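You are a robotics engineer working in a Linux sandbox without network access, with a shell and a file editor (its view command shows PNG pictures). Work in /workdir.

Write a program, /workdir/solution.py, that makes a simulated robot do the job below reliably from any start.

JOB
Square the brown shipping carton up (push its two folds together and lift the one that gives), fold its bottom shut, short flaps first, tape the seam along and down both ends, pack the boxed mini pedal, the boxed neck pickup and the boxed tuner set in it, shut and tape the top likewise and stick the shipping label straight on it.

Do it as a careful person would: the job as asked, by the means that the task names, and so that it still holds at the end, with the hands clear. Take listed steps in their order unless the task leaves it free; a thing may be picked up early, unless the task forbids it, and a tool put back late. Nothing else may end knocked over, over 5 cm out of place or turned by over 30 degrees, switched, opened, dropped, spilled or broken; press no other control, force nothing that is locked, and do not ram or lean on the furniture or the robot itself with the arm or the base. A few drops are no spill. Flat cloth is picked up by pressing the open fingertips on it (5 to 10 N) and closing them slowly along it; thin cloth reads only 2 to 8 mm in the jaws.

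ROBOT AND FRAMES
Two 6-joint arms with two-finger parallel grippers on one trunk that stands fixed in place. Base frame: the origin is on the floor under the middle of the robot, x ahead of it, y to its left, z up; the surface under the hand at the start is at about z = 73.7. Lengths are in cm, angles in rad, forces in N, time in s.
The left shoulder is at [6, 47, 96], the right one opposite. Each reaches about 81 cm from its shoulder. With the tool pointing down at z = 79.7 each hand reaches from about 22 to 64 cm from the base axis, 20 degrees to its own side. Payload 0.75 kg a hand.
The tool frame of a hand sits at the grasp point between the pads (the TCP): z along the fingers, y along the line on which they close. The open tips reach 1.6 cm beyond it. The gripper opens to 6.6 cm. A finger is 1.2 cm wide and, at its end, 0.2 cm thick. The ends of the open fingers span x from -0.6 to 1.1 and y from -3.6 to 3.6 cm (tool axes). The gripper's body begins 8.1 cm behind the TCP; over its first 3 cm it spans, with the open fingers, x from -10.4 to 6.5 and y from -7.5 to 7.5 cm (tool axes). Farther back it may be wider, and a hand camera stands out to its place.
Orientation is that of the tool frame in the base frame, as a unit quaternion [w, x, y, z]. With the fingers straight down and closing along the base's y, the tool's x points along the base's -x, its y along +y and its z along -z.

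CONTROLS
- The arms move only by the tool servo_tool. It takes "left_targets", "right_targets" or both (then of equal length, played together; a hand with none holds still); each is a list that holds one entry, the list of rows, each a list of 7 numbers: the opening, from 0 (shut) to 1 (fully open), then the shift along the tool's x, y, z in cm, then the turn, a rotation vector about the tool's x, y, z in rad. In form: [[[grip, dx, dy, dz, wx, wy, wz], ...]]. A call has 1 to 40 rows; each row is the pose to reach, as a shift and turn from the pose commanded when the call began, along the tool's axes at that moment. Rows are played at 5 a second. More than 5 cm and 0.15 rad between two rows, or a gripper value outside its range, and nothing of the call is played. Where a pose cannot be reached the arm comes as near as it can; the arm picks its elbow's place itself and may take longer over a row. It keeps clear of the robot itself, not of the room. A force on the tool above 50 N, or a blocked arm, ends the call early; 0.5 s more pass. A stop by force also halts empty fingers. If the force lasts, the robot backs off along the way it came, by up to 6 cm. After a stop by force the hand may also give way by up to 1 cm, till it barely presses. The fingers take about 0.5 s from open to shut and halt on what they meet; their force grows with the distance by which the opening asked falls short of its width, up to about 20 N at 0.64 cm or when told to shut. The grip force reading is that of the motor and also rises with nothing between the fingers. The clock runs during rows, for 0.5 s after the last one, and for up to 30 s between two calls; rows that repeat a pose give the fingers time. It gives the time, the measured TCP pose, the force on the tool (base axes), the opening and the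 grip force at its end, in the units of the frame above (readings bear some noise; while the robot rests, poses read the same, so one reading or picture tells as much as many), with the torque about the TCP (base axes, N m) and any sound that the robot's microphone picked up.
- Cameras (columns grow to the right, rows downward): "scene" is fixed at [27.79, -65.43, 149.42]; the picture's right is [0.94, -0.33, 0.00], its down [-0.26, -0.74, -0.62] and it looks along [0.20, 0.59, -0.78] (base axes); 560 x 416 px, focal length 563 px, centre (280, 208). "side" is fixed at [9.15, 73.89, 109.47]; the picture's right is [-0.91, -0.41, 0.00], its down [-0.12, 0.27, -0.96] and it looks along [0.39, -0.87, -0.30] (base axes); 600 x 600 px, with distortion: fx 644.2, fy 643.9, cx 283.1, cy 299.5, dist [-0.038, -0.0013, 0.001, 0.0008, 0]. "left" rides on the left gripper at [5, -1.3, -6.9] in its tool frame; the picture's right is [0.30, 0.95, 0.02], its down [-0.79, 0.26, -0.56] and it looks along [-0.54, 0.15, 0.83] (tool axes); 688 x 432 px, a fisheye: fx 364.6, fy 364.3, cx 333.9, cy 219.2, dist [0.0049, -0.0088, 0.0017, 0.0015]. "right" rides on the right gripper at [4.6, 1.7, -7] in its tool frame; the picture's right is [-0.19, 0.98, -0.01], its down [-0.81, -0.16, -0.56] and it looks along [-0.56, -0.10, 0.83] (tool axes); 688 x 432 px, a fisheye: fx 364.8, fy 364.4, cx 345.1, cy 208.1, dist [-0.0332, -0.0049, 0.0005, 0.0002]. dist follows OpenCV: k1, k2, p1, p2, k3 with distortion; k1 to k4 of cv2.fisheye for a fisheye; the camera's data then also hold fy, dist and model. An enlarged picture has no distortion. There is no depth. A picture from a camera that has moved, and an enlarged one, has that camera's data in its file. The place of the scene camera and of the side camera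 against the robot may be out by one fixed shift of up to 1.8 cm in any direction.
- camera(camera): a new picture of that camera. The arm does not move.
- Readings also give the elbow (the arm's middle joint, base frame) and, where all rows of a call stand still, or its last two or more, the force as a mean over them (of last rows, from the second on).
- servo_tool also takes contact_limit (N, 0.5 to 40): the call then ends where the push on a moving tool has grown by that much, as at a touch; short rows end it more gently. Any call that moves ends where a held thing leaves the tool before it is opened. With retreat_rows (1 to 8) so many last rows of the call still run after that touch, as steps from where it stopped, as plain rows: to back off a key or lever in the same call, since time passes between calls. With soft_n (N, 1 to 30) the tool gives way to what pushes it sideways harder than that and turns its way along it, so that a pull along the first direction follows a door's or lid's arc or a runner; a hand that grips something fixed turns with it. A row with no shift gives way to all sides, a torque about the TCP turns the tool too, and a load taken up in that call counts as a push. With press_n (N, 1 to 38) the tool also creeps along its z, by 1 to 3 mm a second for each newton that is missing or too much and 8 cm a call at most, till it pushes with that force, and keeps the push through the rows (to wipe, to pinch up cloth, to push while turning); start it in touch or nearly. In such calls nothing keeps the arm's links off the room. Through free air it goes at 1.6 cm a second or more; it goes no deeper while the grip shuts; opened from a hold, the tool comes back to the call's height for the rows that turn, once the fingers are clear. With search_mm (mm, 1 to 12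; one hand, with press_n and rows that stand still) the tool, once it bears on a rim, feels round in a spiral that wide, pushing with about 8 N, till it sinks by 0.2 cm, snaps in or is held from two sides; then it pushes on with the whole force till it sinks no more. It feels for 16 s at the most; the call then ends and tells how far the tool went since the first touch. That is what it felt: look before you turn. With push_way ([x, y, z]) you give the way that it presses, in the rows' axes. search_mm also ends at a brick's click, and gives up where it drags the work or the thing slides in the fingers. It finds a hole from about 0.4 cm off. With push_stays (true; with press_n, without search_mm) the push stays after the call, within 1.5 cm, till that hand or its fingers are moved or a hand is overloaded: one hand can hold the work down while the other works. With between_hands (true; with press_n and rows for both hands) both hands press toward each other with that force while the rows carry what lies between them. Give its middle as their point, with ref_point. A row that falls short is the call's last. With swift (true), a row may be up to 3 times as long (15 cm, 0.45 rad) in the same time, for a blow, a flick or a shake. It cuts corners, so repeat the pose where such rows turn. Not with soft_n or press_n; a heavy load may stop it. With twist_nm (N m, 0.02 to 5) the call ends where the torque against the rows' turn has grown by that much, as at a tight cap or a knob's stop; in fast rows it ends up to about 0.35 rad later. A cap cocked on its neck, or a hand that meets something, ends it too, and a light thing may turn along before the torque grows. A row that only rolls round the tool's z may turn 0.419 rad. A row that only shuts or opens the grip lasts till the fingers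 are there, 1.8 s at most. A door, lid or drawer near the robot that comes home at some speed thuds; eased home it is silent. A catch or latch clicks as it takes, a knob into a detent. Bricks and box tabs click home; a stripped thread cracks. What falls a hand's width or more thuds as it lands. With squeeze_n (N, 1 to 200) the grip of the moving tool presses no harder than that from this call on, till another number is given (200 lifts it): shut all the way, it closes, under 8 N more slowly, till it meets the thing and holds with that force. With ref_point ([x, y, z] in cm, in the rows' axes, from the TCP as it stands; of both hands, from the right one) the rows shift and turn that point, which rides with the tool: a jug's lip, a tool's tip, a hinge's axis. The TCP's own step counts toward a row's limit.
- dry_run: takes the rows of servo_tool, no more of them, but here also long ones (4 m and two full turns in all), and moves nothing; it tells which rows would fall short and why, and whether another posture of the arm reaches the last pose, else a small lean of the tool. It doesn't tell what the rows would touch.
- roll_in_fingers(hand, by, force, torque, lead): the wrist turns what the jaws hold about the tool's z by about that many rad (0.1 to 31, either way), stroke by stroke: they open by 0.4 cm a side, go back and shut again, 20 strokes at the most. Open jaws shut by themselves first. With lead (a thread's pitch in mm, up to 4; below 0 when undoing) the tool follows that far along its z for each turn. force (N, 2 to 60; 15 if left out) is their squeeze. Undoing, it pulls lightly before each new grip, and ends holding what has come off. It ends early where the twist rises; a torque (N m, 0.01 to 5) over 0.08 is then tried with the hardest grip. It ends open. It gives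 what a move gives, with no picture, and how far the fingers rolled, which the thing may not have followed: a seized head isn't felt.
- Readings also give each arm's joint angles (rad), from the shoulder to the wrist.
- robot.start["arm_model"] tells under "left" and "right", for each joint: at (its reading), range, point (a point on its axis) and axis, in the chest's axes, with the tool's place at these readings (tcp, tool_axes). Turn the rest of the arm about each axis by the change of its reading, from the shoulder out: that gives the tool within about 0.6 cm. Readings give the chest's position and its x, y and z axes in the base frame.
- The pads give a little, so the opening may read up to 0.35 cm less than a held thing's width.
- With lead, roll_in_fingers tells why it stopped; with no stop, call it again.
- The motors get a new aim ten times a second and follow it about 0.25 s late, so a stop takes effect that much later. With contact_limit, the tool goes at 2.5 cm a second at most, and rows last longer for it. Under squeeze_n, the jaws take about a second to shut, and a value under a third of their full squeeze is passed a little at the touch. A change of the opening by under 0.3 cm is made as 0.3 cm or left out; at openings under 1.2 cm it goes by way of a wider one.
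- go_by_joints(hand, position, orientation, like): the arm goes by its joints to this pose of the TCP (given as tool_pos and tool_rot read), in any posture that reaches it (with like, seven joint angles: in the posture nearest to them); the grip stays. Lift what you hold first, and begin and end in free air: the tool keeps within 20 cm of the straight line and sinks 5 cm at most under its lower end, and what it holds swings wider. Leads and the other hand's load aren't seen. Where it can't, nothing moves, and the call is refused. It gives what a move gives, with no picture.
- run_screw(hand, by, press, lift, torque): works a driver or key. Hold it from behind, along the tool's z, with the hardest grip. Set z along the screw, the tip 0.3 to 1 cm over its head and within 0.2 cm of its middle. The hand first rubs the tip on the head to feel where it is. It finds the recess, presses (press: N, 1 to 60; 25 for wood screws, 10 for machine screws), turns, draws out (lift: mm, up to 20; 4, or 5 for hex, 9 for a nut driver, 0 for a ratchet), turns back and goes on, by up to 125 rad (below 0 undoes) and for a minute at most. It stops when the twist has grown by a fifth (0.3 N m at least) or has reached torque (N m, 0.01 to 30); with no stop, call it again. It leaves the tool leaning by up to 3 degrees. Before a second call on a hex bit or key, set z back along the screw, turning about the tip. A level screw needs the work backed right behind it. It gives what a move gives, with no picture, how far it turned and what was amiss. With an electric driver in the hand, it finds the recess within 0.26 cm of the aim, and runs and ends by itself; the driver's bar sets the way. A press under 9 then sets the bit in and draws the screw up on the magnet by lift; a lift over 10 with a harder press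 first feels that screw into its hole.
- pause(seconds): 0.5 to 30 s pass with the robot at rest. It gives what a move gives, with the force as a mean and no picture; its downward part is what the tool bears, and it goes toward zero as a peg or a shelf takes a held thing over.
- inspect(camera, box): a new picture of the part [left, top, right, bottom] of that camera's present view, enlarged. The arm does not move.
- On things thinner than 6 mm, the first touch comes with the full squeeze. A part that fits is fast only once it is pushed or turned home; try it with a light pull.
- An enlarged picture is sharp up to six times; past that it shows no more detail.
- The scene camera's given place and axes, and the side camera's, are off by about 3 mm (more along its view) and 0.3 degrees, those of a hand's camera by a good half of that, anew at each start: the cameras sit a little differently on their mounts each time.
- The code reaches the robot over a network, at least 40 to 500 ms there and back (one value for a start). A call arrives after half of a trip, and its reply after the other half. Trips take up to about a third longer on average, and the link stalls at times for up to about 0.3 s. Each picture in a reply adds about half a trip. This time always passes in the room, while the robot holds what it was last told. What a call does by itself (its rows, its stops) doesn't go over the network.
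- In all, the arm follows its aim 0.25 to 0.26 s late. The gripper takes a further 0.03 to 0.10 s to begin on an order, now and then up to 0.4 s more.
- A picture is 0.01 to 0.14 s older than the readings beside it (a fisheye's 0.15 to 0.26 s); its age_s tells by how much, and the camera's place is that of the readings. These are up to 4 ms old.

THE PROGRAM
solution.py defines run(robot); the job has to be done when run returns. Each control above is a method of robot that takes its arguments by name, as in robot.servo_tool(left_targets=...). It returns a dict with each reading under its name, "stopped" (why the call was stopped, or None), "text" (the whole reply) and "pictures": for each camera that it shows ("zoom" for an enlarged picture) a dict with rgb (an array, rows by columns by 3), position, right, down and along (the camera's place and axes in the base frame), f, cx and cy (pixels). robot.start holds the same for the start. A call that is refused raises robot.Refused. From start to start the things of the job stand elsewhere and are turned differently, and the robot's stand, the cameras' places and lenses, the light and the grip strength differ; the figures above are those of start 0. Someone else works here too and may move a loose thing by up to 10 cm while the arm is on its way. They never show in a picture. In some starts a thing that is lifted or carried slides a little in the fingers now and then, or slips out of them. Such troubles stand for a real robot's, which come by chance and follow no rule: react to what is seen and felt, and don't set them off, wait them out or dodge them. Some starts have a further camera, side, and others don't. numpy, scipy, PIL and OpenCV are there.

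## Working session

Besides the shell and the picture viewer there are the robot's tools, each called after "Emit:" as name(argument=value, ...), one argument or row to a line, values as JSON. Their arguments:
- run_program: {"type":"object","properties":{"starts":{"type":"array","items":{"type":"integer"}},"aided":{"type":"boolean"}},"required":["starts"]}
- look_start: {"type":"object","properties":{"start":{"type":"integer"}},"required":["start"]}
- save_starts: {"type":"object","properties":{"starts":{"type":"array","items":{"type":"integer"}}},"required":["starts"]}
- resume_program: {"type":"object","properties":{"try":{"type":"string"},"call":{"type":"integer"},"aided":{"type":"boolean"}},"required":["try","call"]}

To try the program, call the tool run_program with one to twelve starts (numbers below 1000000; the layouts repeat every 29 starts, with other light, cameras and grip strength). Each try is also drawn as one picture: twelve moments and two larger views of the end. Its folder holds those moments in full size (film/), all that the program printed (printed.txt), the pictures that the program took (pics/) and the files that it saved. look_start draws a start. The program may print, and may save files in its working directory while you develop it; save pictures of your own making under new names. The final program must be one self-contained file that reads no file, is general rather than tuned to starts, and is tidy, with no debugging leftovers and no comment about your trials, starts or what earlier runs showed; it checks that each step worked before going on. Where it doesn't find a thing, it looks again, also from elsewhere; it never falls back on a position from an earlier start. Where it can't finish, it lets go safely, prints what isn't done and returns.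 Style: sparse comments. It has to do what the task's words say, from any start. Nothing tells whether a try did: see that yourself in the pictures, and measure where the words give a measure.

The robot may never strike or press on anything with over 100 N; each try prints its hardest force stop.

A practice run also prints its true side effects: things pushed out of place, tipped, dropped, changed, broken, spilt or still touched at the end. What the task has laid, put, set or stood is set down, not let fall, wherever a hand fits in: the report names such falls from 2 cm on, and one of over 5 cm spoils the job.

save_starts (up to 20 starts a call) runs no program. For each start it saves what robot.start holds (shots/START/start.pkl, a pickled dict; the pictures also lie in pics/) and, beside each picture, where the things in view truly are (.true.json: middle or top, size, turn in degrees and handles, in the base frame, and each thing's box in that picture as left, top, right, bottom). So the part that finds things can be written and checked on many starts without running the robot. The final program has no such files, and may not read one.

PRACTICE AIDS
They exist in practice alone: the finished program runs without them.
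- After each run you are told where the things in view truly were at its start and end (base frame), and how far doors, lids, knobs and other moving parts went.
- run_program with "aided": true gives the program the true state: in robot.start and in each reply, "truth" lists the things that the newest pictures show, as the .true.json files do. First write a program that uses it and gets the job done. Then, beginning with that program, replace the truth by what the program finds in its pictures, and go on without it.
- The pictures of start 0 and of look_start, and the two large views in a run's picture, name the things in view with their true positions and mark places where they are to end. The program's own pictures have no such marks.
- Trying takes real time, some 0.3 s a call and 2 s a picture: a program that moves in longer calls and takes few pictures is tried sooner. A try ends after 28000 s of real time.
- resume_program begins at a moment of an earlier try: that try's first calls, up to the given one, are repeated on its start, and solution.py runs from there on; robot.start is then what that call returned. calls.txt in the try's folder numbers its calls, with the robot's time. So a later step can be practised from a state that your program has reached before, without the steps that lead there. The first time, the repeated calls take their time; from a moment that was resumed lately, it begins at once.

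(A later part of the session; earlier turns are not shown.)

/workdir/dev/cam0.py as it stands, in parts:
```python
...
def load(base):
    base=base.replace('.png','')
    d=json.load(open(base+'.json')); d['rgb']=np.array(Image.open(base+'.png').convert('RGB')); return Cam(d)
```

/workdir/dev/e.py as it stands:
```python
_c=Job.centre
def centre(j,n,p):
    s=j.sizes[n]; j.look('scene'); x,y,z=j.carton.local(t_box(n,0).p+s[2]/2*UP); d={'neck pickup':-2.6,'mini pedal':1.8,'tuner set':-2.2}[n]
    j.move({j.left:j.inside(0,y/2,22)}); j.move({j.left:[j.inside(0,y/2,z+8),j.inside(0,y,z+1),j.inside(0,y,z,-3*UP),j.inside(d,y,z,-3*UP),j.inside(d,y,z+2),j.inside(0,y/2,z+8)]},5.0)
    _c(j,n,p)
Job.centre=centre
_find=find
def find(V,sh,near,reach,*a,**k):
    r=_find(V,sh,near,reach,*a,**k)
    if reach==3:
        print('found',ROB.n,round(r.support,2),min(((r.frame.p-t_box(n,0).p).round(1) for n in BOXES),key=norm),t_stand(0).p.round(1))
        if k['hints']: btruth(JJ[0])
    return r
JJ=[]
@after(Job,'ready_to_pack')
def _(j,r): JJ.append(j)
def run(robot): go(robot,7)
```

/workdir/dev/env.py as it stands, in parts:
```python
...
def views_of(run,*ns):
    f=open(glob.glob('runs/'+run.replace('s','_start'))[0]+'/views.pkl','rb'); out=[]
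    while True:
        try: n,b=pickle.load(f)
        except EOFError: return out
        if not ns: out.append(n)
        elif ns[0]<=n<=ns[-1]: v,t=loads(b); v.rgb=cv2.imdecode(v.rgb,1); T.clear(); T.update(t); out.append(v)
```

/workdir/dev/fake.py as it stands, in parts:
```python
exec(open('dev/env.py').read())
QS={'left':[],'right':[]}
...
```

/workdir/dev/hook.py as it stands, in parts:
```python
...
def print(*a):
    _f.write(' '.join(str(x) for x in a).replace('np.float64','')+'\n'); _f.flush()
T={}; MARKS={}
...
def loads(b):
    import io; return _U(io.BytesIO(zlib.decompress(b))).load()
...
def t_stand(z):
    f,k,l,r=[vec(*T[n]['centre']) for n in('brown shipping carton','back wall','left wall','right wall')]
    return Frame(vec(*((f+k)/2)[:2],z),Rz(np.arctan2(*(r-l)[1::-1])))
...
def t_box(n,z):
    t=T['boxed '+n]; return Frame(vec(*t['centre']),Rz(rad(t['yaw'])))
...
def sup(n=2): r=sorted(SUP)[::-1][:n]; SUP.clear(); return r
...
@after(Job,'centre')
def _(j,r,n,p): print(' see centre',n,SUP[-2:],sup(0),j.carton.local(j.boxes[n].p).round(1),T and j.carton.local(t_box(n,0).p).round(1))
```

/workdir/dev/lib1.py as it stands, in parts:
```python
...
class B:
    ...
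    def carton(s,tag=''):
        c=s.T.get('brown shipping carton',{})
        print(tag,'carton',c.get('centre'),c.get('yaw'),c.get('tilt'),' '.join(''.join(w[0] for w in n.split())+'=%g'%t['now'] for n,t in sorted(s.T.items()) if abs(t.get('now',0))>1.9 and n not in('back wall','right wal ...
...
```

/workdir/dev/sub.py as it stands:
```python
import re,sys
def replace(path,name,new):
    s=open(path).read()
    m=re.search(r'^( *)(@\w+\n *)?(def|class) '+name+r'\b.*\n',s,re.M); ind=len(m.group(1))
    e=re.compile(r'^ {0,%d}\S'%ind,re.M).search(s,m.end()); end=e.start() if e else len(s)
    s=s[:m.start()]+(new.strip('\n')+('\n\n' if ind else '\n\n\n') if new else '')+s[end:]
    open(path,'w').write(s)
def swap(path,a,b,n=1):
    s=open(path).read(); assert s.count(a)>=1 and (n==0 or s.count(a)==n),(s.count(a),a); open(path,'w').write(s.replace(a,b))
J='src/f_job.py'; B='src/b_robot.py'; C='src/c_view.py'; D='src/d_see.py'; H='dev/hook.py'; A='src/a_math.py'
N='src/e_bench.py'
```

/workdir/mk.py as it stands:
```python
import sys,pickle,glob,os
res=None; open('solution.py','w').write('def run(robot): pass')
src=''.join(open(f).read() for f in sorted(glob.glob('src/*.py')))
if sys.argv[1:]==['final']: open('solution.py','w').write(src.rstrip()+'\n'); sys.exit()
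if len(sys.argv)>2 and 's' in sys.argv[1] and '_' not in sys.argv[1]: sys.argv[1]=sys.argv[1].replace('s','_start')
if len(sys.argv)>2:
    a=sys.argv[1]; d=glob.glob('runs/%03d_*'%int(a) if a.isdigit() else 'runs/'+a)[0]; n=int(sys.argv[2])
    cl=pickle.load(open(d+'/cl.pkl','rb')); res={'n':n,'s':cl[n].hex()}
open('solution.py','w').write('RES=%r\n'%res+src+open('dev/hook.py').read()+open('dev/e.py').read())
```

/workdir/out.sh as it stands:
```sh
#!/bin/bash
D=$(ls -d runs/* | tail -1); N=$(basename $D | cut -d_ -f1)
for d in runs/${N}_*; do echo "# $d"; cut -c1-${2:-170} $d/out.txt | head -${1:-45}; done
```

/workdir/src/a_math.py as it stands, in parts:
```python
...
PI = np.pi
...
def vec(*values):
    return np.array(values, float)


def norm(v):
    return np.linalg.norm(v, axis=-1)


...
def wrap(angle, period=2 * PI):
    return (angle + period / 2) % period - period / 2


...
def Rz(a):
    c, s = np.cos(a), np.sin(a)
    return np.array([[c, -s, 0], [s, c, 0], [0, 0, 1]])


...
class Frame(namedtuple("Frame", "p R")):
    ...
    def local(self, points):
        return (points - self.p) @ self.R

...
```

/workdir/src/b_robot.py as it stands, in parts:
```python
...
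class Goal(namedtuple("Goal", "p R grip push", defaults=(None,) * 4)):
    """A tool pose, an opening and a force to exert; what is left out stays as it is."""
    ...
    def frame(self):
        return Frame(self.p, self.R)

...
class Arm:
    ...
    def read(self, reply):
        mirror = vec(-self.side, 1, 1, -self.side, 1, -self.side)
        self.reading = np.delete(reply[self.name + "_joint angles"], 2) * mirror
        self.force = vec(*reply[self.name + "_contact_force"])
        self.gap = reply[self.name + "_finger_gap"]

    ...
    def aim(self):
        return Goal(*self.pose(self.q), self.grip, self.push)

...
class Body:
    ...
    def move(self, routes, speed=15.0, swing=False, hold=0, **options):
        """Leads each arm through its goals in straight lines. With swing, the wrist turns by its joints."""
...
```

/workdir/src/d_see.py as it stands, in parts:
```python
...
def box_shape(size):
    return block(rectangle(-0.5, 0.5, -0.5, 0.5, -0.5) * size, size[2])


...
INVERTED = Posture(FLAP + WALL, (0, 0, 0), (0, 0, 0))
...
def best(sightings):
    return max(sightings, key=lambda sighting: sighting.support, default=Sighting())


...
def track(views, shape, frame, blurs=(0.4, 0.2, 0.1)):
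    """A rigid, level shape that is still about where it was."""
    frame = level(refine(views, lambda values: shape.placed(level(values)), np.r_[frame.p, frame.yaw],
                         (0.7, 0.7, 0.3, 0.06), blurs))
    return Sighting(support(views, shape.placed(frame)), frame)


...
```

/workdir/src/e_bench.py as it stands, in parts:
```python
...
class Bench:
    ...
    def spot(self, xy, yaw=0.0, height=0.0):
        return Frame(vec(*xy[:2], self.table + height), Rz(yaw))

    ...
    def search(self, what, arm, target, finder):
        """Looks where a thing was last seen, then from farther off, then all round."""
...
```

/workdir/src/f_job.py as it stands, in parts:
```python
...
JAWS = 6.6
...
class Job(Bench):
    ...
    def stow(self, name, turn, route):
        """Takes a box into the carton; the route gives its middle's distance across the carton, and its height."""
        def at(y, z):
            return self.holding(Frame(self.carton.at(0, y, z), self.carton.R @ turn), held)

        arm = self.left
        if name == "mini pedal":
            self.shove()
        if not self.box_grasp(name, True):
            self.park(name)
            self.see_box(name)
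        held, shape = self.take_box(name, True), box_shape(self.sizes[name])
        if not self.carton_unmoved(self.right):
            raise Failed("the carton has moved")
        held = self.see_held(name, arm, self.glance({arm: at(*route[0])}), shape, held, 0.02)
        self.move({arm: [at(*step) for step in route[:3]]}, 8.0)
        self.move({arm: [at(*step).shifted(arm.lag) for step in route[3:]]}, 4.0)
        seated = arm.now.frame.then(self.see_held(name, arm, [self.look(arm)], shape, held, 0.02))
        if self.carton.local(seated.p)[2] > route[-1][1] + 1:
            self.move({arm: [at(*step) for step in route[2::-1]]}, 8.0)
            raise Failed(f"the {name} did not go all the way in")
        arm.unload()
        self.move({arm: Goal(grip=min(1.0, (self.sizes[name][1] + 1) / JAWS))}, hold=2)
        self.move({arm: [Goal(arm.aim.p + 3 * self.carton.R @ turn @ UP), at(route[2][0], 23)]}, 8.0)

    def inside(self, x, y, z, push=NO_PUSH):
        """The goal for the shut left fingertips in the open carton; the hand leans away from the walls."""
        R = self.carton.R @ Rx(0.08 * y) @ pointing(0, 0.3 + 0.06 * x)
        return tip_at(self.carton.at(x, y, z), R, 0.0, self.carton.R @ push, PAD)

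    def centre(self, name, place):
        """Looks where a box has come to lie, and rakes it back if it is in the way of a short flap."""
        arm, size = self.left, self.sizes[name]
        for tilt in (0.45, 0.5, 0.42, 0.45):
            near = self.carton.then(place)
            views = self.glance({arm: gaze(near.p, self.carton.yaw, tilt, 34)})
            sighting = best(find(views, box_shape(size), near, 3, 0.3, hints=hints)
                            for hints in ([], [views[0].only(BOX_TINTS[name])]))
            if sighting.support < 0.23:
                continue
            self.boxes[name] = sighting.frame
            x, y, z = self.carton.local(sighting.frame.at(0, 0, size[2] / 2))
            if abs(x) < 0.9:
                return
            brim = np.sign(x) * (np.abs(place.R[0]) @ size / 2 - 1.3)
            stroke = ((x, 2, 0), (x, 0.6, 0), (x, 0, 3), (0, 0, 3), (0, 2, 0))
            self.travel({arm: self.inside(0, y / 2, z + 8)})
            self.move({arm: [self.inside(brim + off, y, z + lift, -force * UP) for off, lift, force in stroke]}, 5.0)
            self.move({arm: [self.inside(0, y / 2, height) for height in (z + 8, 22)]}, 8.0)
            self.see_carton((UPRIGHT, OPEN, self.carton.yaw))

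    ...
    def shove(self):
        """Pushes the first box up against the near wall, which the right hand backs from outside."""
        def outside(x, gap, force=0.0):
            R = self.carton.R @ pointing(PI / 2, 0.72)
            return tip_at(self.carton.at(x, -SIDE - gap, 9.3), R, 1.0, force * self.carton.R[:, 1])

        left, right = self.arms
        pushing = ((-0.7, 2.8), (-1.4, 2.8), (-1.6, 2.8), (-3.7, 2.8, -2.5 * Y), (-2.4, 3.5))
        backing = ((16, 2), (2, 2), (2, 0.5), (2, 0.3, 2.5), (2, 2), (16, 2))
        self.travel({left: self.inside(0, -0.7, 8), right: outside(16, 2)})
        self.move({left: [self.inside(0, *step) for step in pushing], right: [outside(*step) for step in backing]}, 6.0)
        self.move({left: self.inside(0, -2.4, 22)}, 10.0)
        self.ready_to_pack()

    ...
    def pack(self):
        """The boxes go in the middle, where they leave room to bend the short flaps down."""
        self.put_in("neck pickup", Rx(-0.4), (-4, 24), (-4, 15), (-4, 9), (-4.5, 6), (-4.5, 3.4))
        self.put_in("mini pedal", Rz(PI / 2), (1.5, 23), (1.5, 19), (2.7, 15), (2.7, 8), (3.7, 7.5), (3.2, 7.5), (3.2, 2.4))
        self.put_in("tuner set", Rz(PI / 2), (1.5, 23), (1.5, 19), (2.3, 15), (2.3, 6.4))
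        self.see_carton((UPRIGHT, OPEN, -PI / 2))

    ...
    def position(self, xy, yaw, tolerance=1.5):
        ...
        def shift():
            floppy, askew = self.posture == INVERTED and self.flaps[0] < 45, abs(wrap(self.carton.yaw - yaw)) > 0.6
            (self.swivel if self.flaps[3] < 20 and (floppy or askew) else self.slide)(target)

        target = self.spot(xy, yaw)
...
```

Emit:
resume_program(
  try="122_start11",
  call=282,
  aided=true,
)

```text
start 11: the program ran to its end; ended at 1019 s after 172 calls; force stops 0; side effects: none; picture: runs/125_start11/film.png
truly, at the start (base frame, cm): brown shipping carton middle [41.4, -8.7, 74.6], turned -92.0 degrees; boxed mini pedal middle [30.5, 17.5, 76.5], turned -99.0 degrees; brown shipping carton inside top [36.9, -8.5, 83.2], turned -92.0 degrees; boxed neck pickup middle [47.7, 18.0, 76.2], turned -104.0 degrees; boxed tuner set middle [39.5, 16.5, 76.3], turned -99.0 degrees; shipping label middle [59.2, 15.2, 81.9], turned -92.0 degrees; brown shipping carton left bottom flap middle [32.5, -4.8, 75.2], turned to 0.0 degrees (shut 90.0, open 0.0); brown shipping carton front bottom flap middle [32.0, -8.3, 74.6], turned to 0.0 degrees (shut 90.0, open 0.0); brown shipping carton left wall middle [41.5, -5.2, 75.2], turned to 2.0 degrees (shut 90.0, open 0.0); brown shipping carton back bottom flap middle [31.4, -25.3, 75.5], turned to 0.0 degrees (shut 90.0, open 0.0); brown shipping carton back wall middle [40.8, -25.6, 75.5], turned to 178.0 degrees (shut 90.0, open 0.0); brown shipping carton right bottom flap middle [31.6, -28.8, 74.9], turned to -0.0 degrees (shut 90.0, open 0.0); brown shipping carton left top flap middle [50.5, -5.5, 75.2], turned to 0.0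 degrees (shut 90.0, open 0.0); brown shipping carton front top flap middle [50.7, -9.0, 74.6], turned to 0.0 degrees (shut 90.0, open 0.0); brown shipping carton right wall middle [40.6, -29.2, 74.9], turned to 2.0 degrees (shut 90.0, open 0.0); power lead middle [35.0, 36.0, 74.6]
truly, at the end (base frame, cm): brown shipping carton middle [29.6, -5.8, 79.6], turned 92.0 degrees; boxed mini pedal middle [28.8, 24.5, 76.5], turned 65.0 degrees; boxed neck pickup middle [33.5, -3.9, 76.8], turned -92.0 degrees; boxed tuner set middle [52.9, 30.1, 76.3], turned -102.0 degrees; shipping label middle [59.2, 15.2, 81.9], turned -92.0 degrees; brown shipping carton right top flap middle [37.7, 7.2, 88.6], turned to -1.4 degrees (shut 90.0, open 0.0); brown shipping carton right wall middle [37.7, 7.1, 79.6], turned to 87.8 degrees (shut 90.0, open 0.0); brown shipping carton left wall middle [38.8, -17.3, 79.6], turned to 87.8 degrees (shut 90.0, open 0.0); brown shipping carton left top flap middle [38.8, -17.2, 88.6], turned to 0.7 degrees (shut 90.0, open 0.0); brown shipping carton front top flap middle [29.5, -5.8, 89.0], turned to -1.2 degrees (shut 90.0, open 0.0); brown shipping carton back wall middle [46.9, -4.4, 79.6], turned to 92.2 degrees (shut 90.0, open 0.0); brown shipping carton left bottom flap middle [38.4, -13.0, 74.9], turned to 89.9 degrees (shut 90.0, open 0.0); brown shipping carton right bottom flap middle [38.1, 2.8, 74.9], turned to 89.9 degrees (shut 90.0, open 0.0); brown shipping carton back top flap middle [46.8, -4.4, 89.0], turned to 1.2 degrees (shut 90.0, open 0.0); brown shipping carton front bottom flap middle [33.9, -5.6, 74.6], turned to 90.2 degrees (shut 90.0, open 0.0); brown shipping carton back bottom flap middle [42.6, -4.6,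 74.6], turned to 90.2 degrees (shut 90.0, open 0.0)
truly, parts that move: brown shipping carton left bottom flap turns from 90 (shut) to 0 (open) degrees: 0 at the start, 0 to 89.9 on the way, 89.9 at the end; brown shipping carton front bottom flap turns from 90 (shut) to 0 (open) degrees: 0 at the start, 0 to 90.2 on the way, 90.2 at the end; brown shipping carton left wall turns from 90 (shut) to 0 (open) degrees: 2 at the start, 2 to 87.8 on the way, 87.8 at the end; brown shipping carton back bottom flap turns from 90 (shut) to 0 (open) degrees: 0 at the start, 0 to 90.2 on the way, 90.2 at the end; brown shipping carton back wall turns from 90 (shut) to 0 (open) degrees: 178 at the start, 92.2 to 178 on the way, 92.2 at the end; brown shipping carton right bottom flap turns from 90 (shut) to 0 (open) degrees: -0 at the start, -0 to 90 on the way, 89.9 at the end; brown shipping carton left top flap turns from 90 (shut) to 0 (open) degrees: 0 at the start, 0 to 0.7 on the way, 0.7 at the end; brown shipping carton front top flap turns from 90 (shut) to 0 (open) degrees: 0 at the start, -1.2 to 1 on the way, -1.2 at the end
```

```bash
cd /workdir && ./out.sh 90 | grep -v -E '^ (held|confirm)'
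```

```text
# runs/125_start11
 see up 288 [0.22] [39.9 -6. ] -0.02 [0. 2. 0. 0.] -2.6 ([1, 1, 0, 0], '[ 0.2 -0.1  0. ] -0.9')
 see up 300 [0.21] [37.9 -2.9] -1.57 [1. 1. 1. 1.] -1.5 ([1, 1, 0, -1], '[ 0.2 -0.1  0. ] -0.5')
 see 302 neck pickup [0.53, 0.32] [41. 28. 76.] -0.3 [ 0.5 -0.1 -0.3] 0.2
 see unmoved True 0.31 0.3
found 325 0.3 [ 0.2 -0.1  0.4] [37.6 -2.7  0. ]
found 325 0.32 [ 0.2 -0.1  0.3] [37.6 -2.7  0. ]
('mini', [-27.3, -8.2, 2.4], -26, 0) ('neck', [-1.4, -4.7, 2.7], -5, 3) ('tune', [-32.4, 16.0, 2.2], -13, 0)
 see up 335 [0.32, 0.3] [37.9 -3.5] -1.55 [ 1.  1. -1. -0.] -1.4 ([1, 1, -1, -1], '[ 0.2 -0.1  0. ] -0.5')
found 337 0.36 [ 0.1 -0.2  0.1] [37.7 -3.4  0. ]
found 337 0.36 [ 0.1 -0.2  0.1] [37.7 -3.4  0. ]
('mini', [-28.1, -8.2, 2.4], -26, 0) ('neck', [-1.5, -4.7, 2.7], -5, 3) ('tune', [-33.1, 16.0, 2.2], -13, 0)
 see up 347 [0.36, 0.36] [38. -4.] -1.55 [ 1.  0. -1. -0.] -1.4 ([1, 1, -1, -1], '[ 0.2 -0.2  0. ] -0.2')
found 349 0.36 [ 0.2 -0.1  0.1] [37.8 -3.8  0. ]
found 349 0.34 [ 0.2 -0.   0.3] [37.8 -3.8  0. ]
('mini', [-28.6, -8.2, 2.4], -27, 0) ('neck', [-1.4, -4.7, 2.7], -5, 3) ('tune', [-33.5, 16.0, 2.2], -14, 0)
 see up 359 [0.36, 0.34] [38.3 -4.8] -1.54 [ 2.  1. -2. -0.] -2.2 ([1, 1, -1, -1], '[ 0.2 -0.3  0. ] -0.1')
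found 361 0.35 [ 0.1 -0.1  0.3] [38.1 -4.5  0. ]
found 361 0.35 [ 0.1 -0.1  0.3] [38.1 -4.5  0. ]
('mini', [-29.3, -8.3, 2.4], -27, 0) ('neck', [-1.5, -4.7, 2.7], -5, 3) ('tune', [-34.1, 15.9, 2.2], -14, 0)
 see up 371 [0.35, 0.35] [38.5 -5.5] -1.53 [ 2.  1. -2. -1.] -3.0 ([1, 1, -1, -1], '[ 0.3 -0.4  0. ] -0.3')
 see centre neck pickup [] [] [-2.3 -4.9  3. ] [-1.8 -5.   2.7]
 see up 377 [0.19] [38.5 -5.3] -1.53 [ 1.  1. -1. -1.] -1.9 ([1, 1, -1, -1], '[ 0.2 -0.2  0. ] -0.5')
  ! 379 ["left hand out of reach, approached as far as the arm can: row 1 (row 1: the arm would meet the robot's body; short by 1.3 cm and 0.035 rad)"]
  ! 383 ["left hand out of reach, approached as far as the arm can: row 6 (row 6: the arm would meet the robot's body; short by 1.3 cm and 0.035 rad)"]
Setback: an arm was held up on its way
   at 385 [] l lag=[ 0.  -0.   0.1] F=[ 1. -1. -1.] r lag=[ 0.  -0.   0.2] F=[13.  3. -2.] [4.6, 4.6]
  CLIP 385 right 6.7 [ 0.23  1.29  0.31  0.89  2.02 -1.96]
  CLIP 386 right 1.3 [ 0.23  1.08  0.31  0.94  2.09 -1.86]
 see up 393 [0.19] [38.6 -5.2] -1.54 [ 1.  1. -0. -1.] -2.0 ([1, 1, -1, -1], '[ 0.3 -0.1  0. ] -0.5')
  ! 394 ["left hand out of reach, approached as far as the arm can: row 40 (row 40: the arm would meet the robot's body; short by 1.6 cm and 0.035 rad)"]
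  CLIP 396 right 0.3 [ 0.28  1.11  0.31  0.98  2.1  -1.76]
  ! 398 ["left hand out of reach, approached as far as the arm can: row 6 (row 6: the arm would meet the robot's body; short by 1.3 cm and 0.017 rad)"]
Setback: an arm was held up on its way
   at 400 [] l lag=[0. 0. 0.] F=[-1.  2. -1.] r lag=[-0.1  0.  -0.1] F=[15.  4. -3.] [4.6, 4.6]
  CLIP 400 right 6.3 [ 0.24  1.29  0.31  0.89  2.03 -1.96]
  CLIP 401 right 1.3 [ 0.24  1.08  0.31  0.94  2.1  -1.85]
 see up 408 [0.21] [38.5 -5.3] -1.53 [ 2.  1. -2. -0.] -1.9 ([1, 1, -1, -1], '[ 0.2 -0.2  0. ] -0.4')
  ! 409 ["left hand out of reach, approached as far as the arm can: row 39 (row 39: the arm would meet the robot's body; short by 1.4 cm and 0.035 rad)"]
  ! 413 ["left hand out of reach, approached as far as the arm can: row 6 (row 6: the arm would meet the robot's body; short by 1.5 cm and 0.035 rad)"]
Setback: an arm was held up on its way
   at 415 [] l lag=[ 0.  -0.   0.1] F=[-1.  1.  1.] r lag=[-0.  0.  0.] F=[16.  5. -4.] [4.6, 4.6]
  CLIP 415 right 6.8 [ 0.23  1.29  0.31  0.89  2.03 -1.96]
  CLIP 416 right 1.3 [ 0.23  1.08  0.31  0.94  2.1  -1.85]
 see up 423 [0.19] [38.4 -5.3] -1.53 [ 1.  1. -2. -0.] -1.7 ([1, 1, -1, -1], '[ 0.2 -0.2  0. ] -0.5')
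  ! 425 ["left hand out of reach, approached as far as the arm can: row 2 (row 2: the arm would meet the robot's body; short by 1.4 cm and 0.035 rad)"]
  ! 429 ["left hand out of reach, approached as far as the arm can: row 6 (row 6: the arm would meet the robot's body; short by 1.5 cm and 0.035 rad)"]
Setback: an arm was held up on its way
   at 431 [] l lag=[ 0.1 -0.   0.1] F=[ 0.  1. -3.] r lag=[-0.  -0.   0.1] F=[17.  4. -3.] [4.6, 4.6]
  CLIP 431 right 6.9 [ 0.24  1.3   0.31  0.89  2.02 -1.96]
  CLIP 432 right 1.3 [ 0.24  1.08  0.31  0.94  2.1  -1.85]
 see up 439 [0.2] [38.4 -5.3] -1.54 [ 1.  0. -2. -1.] -2.2 ([1, 1, -1, -1], '[ 0.2 -0.2  0. ] -0.7')
Setback: an arm was held up on its way
   at 439 [] l lag=[ 0.1  0.  -0.1] F=[ 7. -5.  5.] r lag=[0.1 0.1 0. ] F=[8. 2. 4.] [6.6, 6.6]
 see up 446 [0.2] [38.5 -5.4] -1.53 [ 2.  1. -2. -0.] -3.1 ([1, 1, -1, -1], '[ 0.2 -0.3  0. ] -0.5')
  ! 448 ["left hand out of reach, approached as far as the arm can: row 2 (row 2: the arm would meet the robot's body; short by 1.5 cm and 0.035 rad)"]
  ! 452 ["left hand out of reach, approached as far as the arm can: row 6 (row 6: the arm would meet the robot's body; short by 1.5 cm and 0.035 rad)"]
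Setback: an arm was held up on its way
   at 454 [] l lag=[ 0.1 -0.   0.1] F=[-1.  2. -2.] r lag=[-0. -0. -0.] F=[-5. -2. -1.] [4.6, 4.6]
  self.withdraw()
    ~~~~~~~~~~~~~^^
  File "solution.py", line 2048, in withdraw
    def withdraw(j): record(j,'fail',LAST[-4:]); print('   at',ROB.n,sup(3),ef(j.body),[a.gap for a in j.arms]); FAILS.append(1); assert len(FAILS)<=MAXFAIL; _wd(j)
                                                                                                                                         ^^^^^^^^^^^^^^^^^^^
AssertionError
```

```bash
cd /workdir && for d in runs/122_*; do echo -n "$d: "; awk '/mark packing/{f=1} /mark folding the top/{f=0} f&&/see up/' $d/out.txt | sed -E 's/ see up [0-9]+ \[[^]]*\] //; s/\(.*//' | tr '\n' '|' | cut -c1-200; echo; done; sed -n 312,324p runs/122_start11/calls.txt | cut -c1-260
```

```text
runs/122_start0: [38.7 -3.1] -1.59 [88.  0. 88.  2.] -2.1 |[41.3 -6.1] -0.44 [88.  3. 87.  1.] -2.3 |[41.7 -5.7] -0.44 [87. 51. 88. 49.] -2.3 |

runs/122_start10: [37.8 -2.8] -1.54 [90. -0. 89.  1.] -2.2 |[41.6 -6.4] -0.49 [90.  1. 88.  1.] -2.6 |[41.6 -6.5] -0.48 [90. 48. 88. 50.] -1.9 |

runs/122_start11: [37.7 -3.1] -1.55 [82. -1. 76. -0.] -2.1 |[37.9 -3.1] -1.55 [85.  0. 78. -1.] -2.1 |[37.9 -3.1] -1.55 [86.  0. 78. -0.] -1.9 |[37.9 -3.1] -1.55 [86.  0. 78. -0.] -2.2 |[37.8 -3.1] -1.54 [86. -0. 79. -

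runs/122_start12: [37.9 -2.4] -1.56 [88. -0. 89.  0.] -3.1 |[41.8 -6.7] -0.49 [89.  1. 88.  1.] -2.5 |[41.8 -6.6] -0.49 [87. 49. 87. 49.] -2.6 |

runs/122_start13: [38.2 -2.6] -1.57 [87. -1. 88.  1.] -1.8 |[41.7 -6. ] -0.47 [89.  1. 88.  1.] -2.0 |[41.7 -6.1] -0.47 [87. 50. 87. 50.] -1.9 |

runs/122_start14: [38.2 -2.7] -1.56 [88.  0. 89.  1.] -1.7 |[42.5 -6.4] -0.53 [88.  2. 88.  0.] -2.5 |[42.1 -6.1] -0.49 [89.  1. 89.  1.] -2.5 |[42.1 -6.2] -0.48 [87. 49. 88. 50.] -2.3 |

runs/122_start15: [38.5 -1.4] -1.58 [88.  1. 89. -0.] -2.5 |[41.5 -5.9] -0.44 [89.  1. 88.  0.] -2.8 |[41.7 -5.5] -0.44 [87. 50. 87. 50.] -2.4 |

runs/122_start16: [38. -2.] -1.57 [88.  1. 88.  1.] -2.2 |[42.  -6.3] -0.5 [88.  1. 88.  1.] -2.5 |[42.  -6.4] -0.5 [88. 48. 88. 50.] -2.7 |

runs/122_start3: [37.7 -2.5] -1.54 [90.  0. 89.  0.] -1.9 |[41.8 -6.4] -0.49 [90. -0. 88.  1.] -2.6 |[41.8 -6.5] -0.49 [87. 49. 90. 50.] -2.3 |

runs/122_start7: [37.5 -2.6] -1.58 [90. -0. 90. -1.] -1.8 |[41.2 -6.1] -0.45 [90.  1. 90.  0.] -2.6 |[41.2 -6.1] -0.45 [88. 47. 88. 49.] -2.4 |

runs/122_start8: [38.4 -1.9] -1.6 [89.  1. 89. -1.] -2.4 |[41.3 -6. ] -0.44 [89.  2. 88.  0.] -2.9 |[41.3 -5.8] -0.43 [88. 49. 88. 50.] -2.9 |

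runs/122_start9: 
312 716.4 s servo_tool
313 721.2 s servo_tool
314 721.5 s camera
315 724.9 s servo_tool
316 727.5 s servo_tool
317 727.8 s camera
318 729.6 s servo_tool
319 733.0 s servo_tool
320 734.0 s servo_tool
321 737.1 s servo_tool
322 737.4 s camera
323 737.9 s camera
324 740.8 s servo_tool
```

```bash
cd /workdir && cat > /tmp/t.py <<'E'
exec(open('dev/env.py').read())
import re
for d in sorted(glob.glob('runs/122_*')):
    s=open(d+'/out.txt').read(); m=re.search(r'mark turning the carton over (\d+)',s)
    if not m: continue
    n0=int(m.group(1)); run=d[5:].replace('_start','s'); out=[]; prev=None
    f=open(d+'/views.pkl','rb')
    while True:
        try: n,b=pickle.load(f)
        except EOFError: break
        if n0+25<n<n0+62:
            v,t=loads(b); T.clear(); T.update(t)
            c=t_stand(0); c=Frame(c.p,Rz(wrap(c.yaw+PI/2,PI)-PI/2)); b=t_box('neck pickup',0); p=c.local(b.p); p[2]-=T['brown shipping carton']['centre'][2]-5.3
            e=(*p.round(1).tolist(),round(np.degrees(wrap(b.yaw-c.yaw,PI))),T['boxed neck pickup']['tilt'])
            if abs(p[0])<5 and p[2]<10 and (prev is None or norm(vec(*e[:3])-vec(*prev[:3]))>.25): out.append(e); prev=e
    print(run,*out)
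E
python3 /tmp/t.py
```

```text
122s0 (-0.2, -4.5, 3.5, 0, 23) (-0.2, -4.8, 2.6, 0, 0) (0.1, -6.0, 2.6, 0, 0)
122s10 (-0.0, -4.4, 3.5, 0, 23) (0.1, -5.1, 2.6, 0, 0) (0.2, -5.9, 2.6, 1, 0)
122s11 (-0.1, -4.4, 3.5, 0, 23) (-2.0, -4.6, 2.5, -13, 3) (-2.3, -5.9, 2.5, -1, 3)
122s12 (0.0, -4.4, 3.5, -1, 23) (0.0, -4.6, 2.6, -1, 0) (0.3, -5.9, 2.6, 0, 0)
122s13 (0.2, -4.4, 3.4, 0, 23) (0.3, -4.7, 2.6, 1, 0) (0.3, -6.0, 2.6, 0, 0)
122s14 (-0.3, -4.5, 3.5, 0, 23) (-0.2, -5.5, 2.6, 0, 0) (-0.0, -5.8, 2.6, 0, 0)
122s15 (0.4, -4.7, 3.5, -2, 23) (0.4, -4.9, 2.6, -1, 0) (0.5, -5.9, 2.6, 0, 0)
122s16 (-0.4, -4.4, 3.5, 0, 23) (-0.3, -4.7, 2.6, 0, 0) (-0.2, -5.9, 2.6, 0, 0)
122s3 (-0.0, -4.6, 3.6, -1, 23) (0.1, -4.9, 2.6, 2, 0) (0.1, -6.0, 2.6, 0, 0)
122s7 (-0.3, -4.5, 3.5, -1, 23) (-0.3, -4.7, 2.6, 0, 0) (-0.2, -5.9, 2.6, 0, 0)
122s8 (-0.1, -4.3, 3.8, 0, 22) (-0.1, -4.6, 2.6, -2, 0) (0.1, -5.9, 2.6, 0, 0)
```

```bash
cd /workdir && cat > /tmp/p.py <<'E'
exec(open('dev/sub.py').read())
swap(J,'''        self.move({arm: Goal(grip=min(1.0, (self.sizes[name][1] + 1) / JAWS))}, hold=2)
''','''        room_to_settle = 1.3 * turn[2, 1] * self.carton.R @ turn @ Y
        self.move({arm: [Goal(grip=min(1.0, (self.sizes[name][1] + 1.4) / JAWS)), Goal(arm.aim.p + room_to_settle)]}, 3.0, hold=3)
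''')
swap(J,"(-4, 24), (-4, 15), (-4, 9), (-4.5, 6), (-4.5, 3.4))","(-4, 24), (-4, 15), (-4, 9), (-4.2, 6), (-4.2, 3.4))")
swap(J,"pushing = ((-0.7, 2.8), (-1.4, 2.8), (-1.6, 2.8),","pushing = ((-0.2, 2.8), (-1.0, 2.8), (-1.2, 2.8),")
swap(J,"self.inside(0, -0.7, 8)","self.inside(0, -0.2, 8)")
swap(J,"stroke = ((x, 2, 0), (x, 0.6, 0), (x, 0, 3), (0, 0, 3), (0, 2, 0))","stroke = ((x, 2, 0), (x, 0.6, 0), (x, -0.2, 6), (0, -0.2, 6), (0, 2, 0))")
swap(J,'''            floppy, askew = self.posture == INVERTED and self.flaps[0] < 45, abs(wrap(self.carton.yaw - yaw)) > 0.6
            (self.swivel if self.flaps[3] < 20 and (floppy or askew) else self.slide)(target)
''','''            corners_in_reach = max(abs(wrap(vec(yaw, self.carton.yaw) - self.TAPING_YAW))) < 0.6
            (self.slide if corners_in_reach or self.flaps[3] > 20 else self.swivel)(target)
''')
swap(H,"SUP[-2:],sup(0)","sup()")
E
python3 /tmp/p.py; python3 mk.py 122s11 282
```

```text
(no output)
```

Emit:
resume_program(
  try="122_start11",
  call=282,
  aided=true,
)

```text
start 11: the program ran to its end; ended at 1511 s after 439 calls; force stops 0; side effects: none; picture: runs/126_start11/film.png
truly, at the start (base frame, cm): brown shipping carton middle [41.4, -8.7, 74.6], turned -92.0 degrees; boxed mini pedal middle [30.5, 17.5, 76.5], turned -99.0 degrees; brown shipping carton inside top [36.9, -8.5, 83.2], turned -92.0 degrees; boxed neck pickup middle [47.7, 18.0, 76.2], turned -104.0 degrees; boxed tuner set middle [39.5, 16.5, 76.3], turned -99.0 degrees; shipping label middle [59.2, 15.2, 81.9], turned -92.0 degrees; brown shipping carton left bottom flap middle [32.5, -4.8, 75.2], turned to 0.0 degrees (shut 90.0, open 0.0); brown shipping carton front bottom flap middle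 [32.0, -8.3, 74.6], turned to 0.0 degrees (shut 90.0, open 0.0); brown shipping carton left wall middle [41.5, -5.2, 75.2], turned to 2.0 degrees (shut 90.0, open 0.0); brown shipping carton back bottom flap middle [31.4, -25.3, 75.5], turned to 0.0 degrees (shut 90.0, open 0.0); brown shipping carton back wall middle [40.8, -25.6, 75.5], turned to 178.0 degrees (shut 90.0, open 0.0); brown shipping carton right bottom flap middle [31.6, -28.8, 74.9], turned to -0.0 degrees (shut 90.0, open 0.0); brown shipping carton left top flap middle [50.5, -5.5, 75.2], turned to 0.0 degrees (shut 90.0, open 0.0); brown shipping carton front top flap middle [50.7, -9.0, 74.6], turned to 0.0 degrees (shut 90.0, open 0.0); brown shipping carton right wall middle [40.6, -29.2, 74.9], turned to 2.0 degrees (shut 90.0, open 0.0); power lead middle [35.0, 36.0, 74.6]
truly, at the end (base frame, cm): brown shipping carton middle [29.8, -3.7, 79.6], turned 87.0 degrees; boxed mini pedal middle [41.2, -3.1, 76.8], turned 179.0 degrees; boxed neck pickup middle [32.7, -2.3, 76.8], turned -92.0 degrees; boxed tuner set middle [41.2, -4.7, 80.8], turned -2.0 degrees; shipping label middle [59.2, 15.2, 81.9], turned -92.0 degrees; brown shipping carton right top flap middle [39.0, 4.2, 85.1], turned to 78.8 degrees (shut 90.0, open 0.0); brown shipping carton left top flap middle [38.0, -11.6, 84.5], turned to 87.0 degrees (shut 90.0, open 0.0); brown shipping carton left wall middle [38.0, -15.9, 79.6], turned to 87.9 degrees (shut 90.0, open 0.0); brown shipping carton right wall middle [39.1, 8.4, 79.6], turned to 87.9 degrees (shut 90.0, open 0.0); brown shipping carton front top flap middle [29.7, -3.6, 89.0], turned to -1.4 degrees (shut 90.0, open 0.0); power lead middle [35.0, 36.0,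 74.6]; patch lead middle [34.0, 39.8, 75.0]; power plug middle [45.0, 33.1, 74.9], turned -92.0 degrees; brown shipping carton back top flap middle [47.2, -3.8, 89.0], turned to -0.3 degrees (shut 90.0, open 0.0); red tape gun middle [43.9, -50.7, 77.3], turned 59.0 degrees; power plug middle [45.2, 38.3, 74.9], turned -92.0 degrees
truly, parts that move: brown shipping carton left bottom flap turns from 90 (shut) to 0 (open) degrees: 0 at the start, 0 to 91 on the way, 89.8 at the end; brown shipping carton front bottom flap turns from 90 (shut) to 0 (open) degrees: 0 at the start, 0 to 90.2 on the way, 90.1 at the end; brown shipping carton left wall turns from 90 (shut) to 0 (open) degrees: 2 at the start, 2 to 87.9 on the way, 87.9 at the end; brown shipping carton back bottom flap turns from 90 (shut) to 0 (open) degrees: 0 at the start, 0 to 90.2 on the way, 90 at the end; brown shipping carton back wall turns from 90 (shut) to 0 (open) degrees: 178 at the start, 92.1 to 178 on the way, 92.1 at the end; brown shipping carton right bottom flap turns from 90 (shut) to 0 (open) degrees: -0 at the start, -0 to 90 on the way, 89.7 at the end; brown shipping carton left top flap turns from 90 (shut) to 0 (open) degrees: 0 at the start, 0 to 143 on the way, 87 at the end; brown shipping carton front top flap turns from 90 (shut) to 0 (open) degrees: 0 at the start, -1.5 to 1 on the way, -1.4 at the end
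```

```bash
cd /workdir && ./out.sh 90 | grep -v -E '^ (held|confirm|see unm)' | cut -c1-140 | head -60
```

```text
# runs/126_start11
 see up 288 [0.22] [39.9 -6. ] -0.02 [-0.  2.  1.  1.] -2.7 ([1, 1, 0, 0], '[ 0.2 -0.1  0. ] -1.0')
 see up 300 [0.21] [37.9 -3.1] -1.57 [ 1.  1. -0.  1.] -1.7 ([1, 1, 0, -1], '[ 0.2 -0.2  0. ] -0.4')
 see 302 neck pickup [0.54, 0.33] [41. 28. 76.] -0.3 [ 0.4 -0.1 -0.3] 0.4
found 325 0.32 [0.2 0.3 0.2] [37.6 -2.7  0. ]
found 325 0.35 [ 0.2 -0.   0.1] [37.6 -2.7  0. ]
('mini', [-27.4, -8.0, 2.4], -27, 0) ('neck', [-1.5, -4.9, 2.7], -4, 3) ('tune', [-32.3, 16.3, 2.2], -14, 0)
 see up 335 [0.35, 0.32] [38.1 -4. ] -1.54 [ 2.  1. -1.  0.] -1.5 ([1, 1, -1, -1], '[ 0.2 -0.2  0. ] -0.3')
found 337 0.36 [ 0.2 -0.2 -0. ] [37.8 -3.8  0. ]
found 337 0.33 [ 0.2 -0.2  0.1] [37.8 -3.8  0. ]
('mini', [-28.7, -8.0, 2.4], -27, 0) ('neck', [-1.4, -4.9, 2.7], -3, 3) ('tune', [-33.4, 16.3, 2.2], -14, 0)
 see up 347 [0.36, 0.33] [38.5 -5.2] -1.53 [ 2.  1. -3. -0.] -3.0 ([1, 1, -2, -1], '[ 0.2 -0.4  0. ] -0.3')
found 349 0.36 [ 0.1 -0.1  0.1] [38.2 -4.8  0. ]
found 349 0.36 [ 0.1 -0.1  0. ] [38.2 -4.8  0. ]
('mini', [-29.7, -8.0, 2.4], -28, 0) ('neck', [-1.3, -4.9, 2.7], -3, 3) ('tune', [-34.1, 16.3, 2.2], -15, 0)
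  CLIP 349 left 0.6 [-0.94  0.97  0.31 -0.33  1.7   0.49]
  CLIP 351 left 0.5 [-0.94  0.98  0.31 -0.33  1.69  0.49]
 see up 359 [0.36, 0.36] [38.9 -6.3] -1.51 [ 2.  1. -3. -1.] -2.4 ([1, 1, -2, -1], '[ 0.3 -0.3  0. ] -0.2')
found 361 0.31 [ 0.2 -0.1  0.2] [38.6 -6.1  0. ]
found 361 0.32 [ 0.2 -0.1  0.1] [38.6 -6.1  0. ]
('mini', [-31.1, -7.9, 2.4], -29, 0) ('neck', [-1.4, -4.9, 2.7], -3, 3) ('tune', [-35.2, 16.5, 2.2], -16, 0)
  CLIP 361 left 1.7 [-0.95  0.98  0.31 -0.32  1.69  0.47]
  CLIP 362 left 3.6 [-0.94  1.24  0.31 -0.33  1.81  0.54]
  CLIP 363 left 1.6 [-0.95  0.98  0.31 -0.32  1.68  0.47]
 see up 371 [0.32, 0.31] [38.9 -6.4] -1.51 [ 3.  1. -3.  0.] -3.0 ([1, 1, -2, 0], '[ 0.3 -0.4  0. ] -0.2')
 see centre neck pickup [] [-1.6 -5.   2.9] [-1.7 -5.2  2.7]
 see up 377 [0.19] [38.9 -6.3] -1.51 [ 2.  1. -2.  0.] -2.1 ([1, 1, -2, 0], '[ 0.3 -0.2  0. ] -0.3')
 see up 389 [0.21] [38.2 -3.1] -1.58 [ 1.  1. -1.  1.] -1.5 ([1, 1, -1, 0], '[ 0.2 -0.1  0. ] -0.3')
 see 391 mini pedal [0.48, 0.18] [29. 24. 76.] 1.1 [ 0.4 -0.1 -0.4] 0.5
 see up 402 [0.22] [38.1 -2.8] -1.58 [ 1.  1. -1.  1.] -1.1 ([1, 1, -1, 0], '[ 0.2 -0.   0. ] -0.0')
found 425 0.42 [ 0.1 -0.2 -0.4] [38.4 -3.5  0. ]
found 425 0.34 [ 0.1 -0.2 -0.3] [38.4 -3.5  0. ]
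('mini', [0.6, 3.1, 2.7], 1, 0) ('neck', [-1.2, -5.9, 2.7], 0, 3) ('tune', [-33.8, 14.0, 2.2], -11, 0)
 see up 434 [0.42, 0.34] [38.7 -3.7] -1.59 [ 2.  1. -1. -1.] -1.6 ([1, 1, -1, -2], '[ 0.2 -0.2  0. ] -0.4')
found 436 0.51 [ 0.2 -0.1 -0.3] [38.4 -3.6  0. ]
found 436 0.46 [ 0.2 -0.1 -0.2] [38.4 -3.6  0. ]
('mini', [-0.7, 2.6, 2.7], 1, 0) ('neck', [-1.3, -5.9, 2.7], 0, 3) ('tune', [-33.8, 14.0, 2.2], -11, 0)
 see centre mini pedal [0.51, 0.46] [-0.7  2.6  2.4] [-0.9  2.4  2.7]
 see up 442 [0.22] [38.7 -3.7] -1.59 [ 2.  1. -1. -0.] -1.3 ([1, 1, -1, -2], '[ 0.2 -0.1  0. ] -0.1')
 see 444 tuner set [0.36, 0.23] [53. 30. 76.] -1.8 [ 0.4 -0.1 -0.2] -0.3
  CLIP 454 left 0.5 [-1.12  0.94  0.31  0.39  1.68 -1.02]
found 467 0.53 [ 0.3 -0.2 -0.4] [38.4 -3.6  0. ]
found 467 0.53 [ 0.3 -0.2 -0.3] [38.4 -3.6  0. ]
('mini', [-0.7, 2.6, 2.7], 1, 0) ('neck', [-1.3, -5.9, 2.7], 0, 3) ('tune', [-1.3, 2.2, 6.7], 1, 0)
 see up 476 [0.53, 0.53] [38.6 -3.7] -1.58 [ 0. -1. -1. -0.] -1.6 ([1, 0, -1, -2], '[ 0.2 -0.1  0. ] -0.1')
found 478 0.29 [ 0.1  1.8 -0.3] [38.4 -3.6  0. ]
found 478 0.28 [ 0.1  1.8 -0.4] [38.4 -3.6  0. ]
('mini', [-0.7, 2.6, 2.7], 1, 0) ('neck', [-1.3, -5.9, 2.7], 0, 3) ('tune', [-0.4, 2.5, 6.7], 1, 0)
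 see up 487 [0.29, 0.28] [38.7 -3.6] -1.59 [ 0. -1. -0. -0.] -0.9 ([1, 0, -1, -2], '[ 0.2 -0.   0. ] -0.3')
found 489 0.26 [ 0.6  2.2 -0.3] [38.4 -3.6  0. ]
found 489 0.25 [ 0.5  2.1 -0.4] [38.4 -3.6  0. ]
('mini', [-0.7, 2.6, 2.7], 1, 0) ('neck', [-1.3, -5.9, 2.7], 0, 3) ('tune', [1.3, 2.8, 6.7], 0, 0)
 see up 498 [0.26, 0.25] [38.7 -3.6] -1.58 [ 1. -1. -0. -0.] -1.3 ([1, 0, -1, -2], '[ 0.2 -0.1  0. ] -0.1')
found 500 0.25 [ 0.2  1.5 -0.5] [38.4 -3.6  0. ]
found 500 0.24 [ 0.2  1.9 -0.4] [38.4 -3.6  0. ]
('mini', [-0.7, 2.6, 2.7], 1, 0) ('neck', [-1.3, -5.9, 2.7], 0, 3) ('tune', [1.3, 2.8, 6.7], 0, 0)
 see centre tuner set [0.25, 0.24] [-0.2  2.7  6.2] [1.2 2.6 6.7]
 see up 506 [0.21] [38.7 -3.7] -1.58 [ 1. -1. -1. -0.] -1.5 ([1, 0, -1, -2], '[ 0.2 -0.1  0. ] -0.0')
('mini', [-0.7, 2.6, 2.7], 1, 0) ('neck', [-1.3, -5.9, 2.7], 0, 3) ('tune', [1.3, 2.8, 6.7], 0, 0)
== mark packing the three boxes 506 t 1136.7
```

```bash
cd /workdir && cat > /tmp/t.py <<'E'
exec(open('dev/env.py').read())
import time
j,t=loads(pickle.load(open('runs/126_start11/cl.pkl','rb'))[506])
for run,n,name,y,z in [('126s11',n,'neck pickup',-4.2,3.4) for n in(325,349,361)]+[('126s11',n,'mini pedal',3.2,2.4) for n in(425,436)]+[('126s11',n,'tuner set',2.3,6.4) for n in(467,478,489,500)]+[('124s11',n,'tuner set',2.3,6.4) for n in(413,418)]:
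    V=views_of(run,n,n); c=t_stand(j.table); c=j.spot(c.p,wrap(c.yaw+PI/2,PI)-PI/2); tr=c.local(t_box(name,0).p)
    t0=time.time(); R=c.R@(np.eye(3) if 'neck' in name else Rz(PI/2))
    S=[track(V,box_shape(j.sizes[name]),Frame(c.at(x,y+dy,z),R)) for x in np.arange(-2.4,2.5,.8) for dy in(0,)]
    b=best(S); print(n,name,tr.round(1),round(b.support,2),(c.local(b.frame.p)-tr).round(1),[round(float(s.support),2) for s in S],round(time.time()-t0,1))
E
python3 /tmp/t.py
```

```text
325 neck pickup [-1.5 -4.9  2.7] 0.33 [-0.   0.1  0.2] [0.32, 0.33, 0.33, 0.21, 0.15, 0.15, 0.22] 0.2
349 neck pickup [-1.3 -4.9  2.7] 0.32 [-0.   0.1  0.2] [0.31, 0.32, 0.32, 0.2, 0.16, 0.13, 0.12] 0.2
361 neck pickup [-1.4 -4.9  2.7] 0.3 [-0.2  0.2  0.2] [0.27, 0.3, 0.3, 0.2, 0.14, 0.1, 0.16] 0.2
425 mini pedal [0.6 3.1 2.7] 0.37 [ 0.2  0.1 -0.3] [0.21, 0.22, 0.33, 0.36, 0.37, 0.36, 0.22] 0.2
436 mini pedal [-0.7  2.6  2.7] 0.48 [-0.   0.2 -0. ] [0.12, 0.48, 0.47, 0.48, 0.22, 0.22, 0.21] 0.2
467 tuner set [-1.3  2.2  6.7] 0.47 [ 0.2  0.3 -0.3] [0.45, 0.47, 0.47, 0.14, 0.14, 0.15, 0.14] 0.2
478 tuner set [-0.4  2.5  6.7] 0.53 [ 0.3  0.2 -0.4] [0.26, 0.26, 0.53, 0.53, 0.53, 0.14, 0.1] 0.2
489 tuner set [1.3 2.8 6.7] 0.49 [-0.1  0.5 -0.4] [0.18, 0.18, 0.27, 0.27, 0.49, 0.49, 0.12] 0.2
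500 tuner set [1.3 2.8 6.7] 0.52 [ 0.2  0.2 -0.5] [0.22, 0.22, 0.23, 0.23, 0.52, 0.52, 0.52] 0.2
413 tuner set [-0.3  2.4  6.7] 0.47 [ 0.2  0.2 -0.3] [0.26, 0.26, 0.47, 0.47, 0.16, 0.16, 0.15] 0.2
418 tuner set [1.2 2.6 6.7] 0.52 [ 0.3  0.1 -0.5] [0.15, 0.15, 0.18, 0.17, 0.52, 0.52, 0.52] 0.2
```

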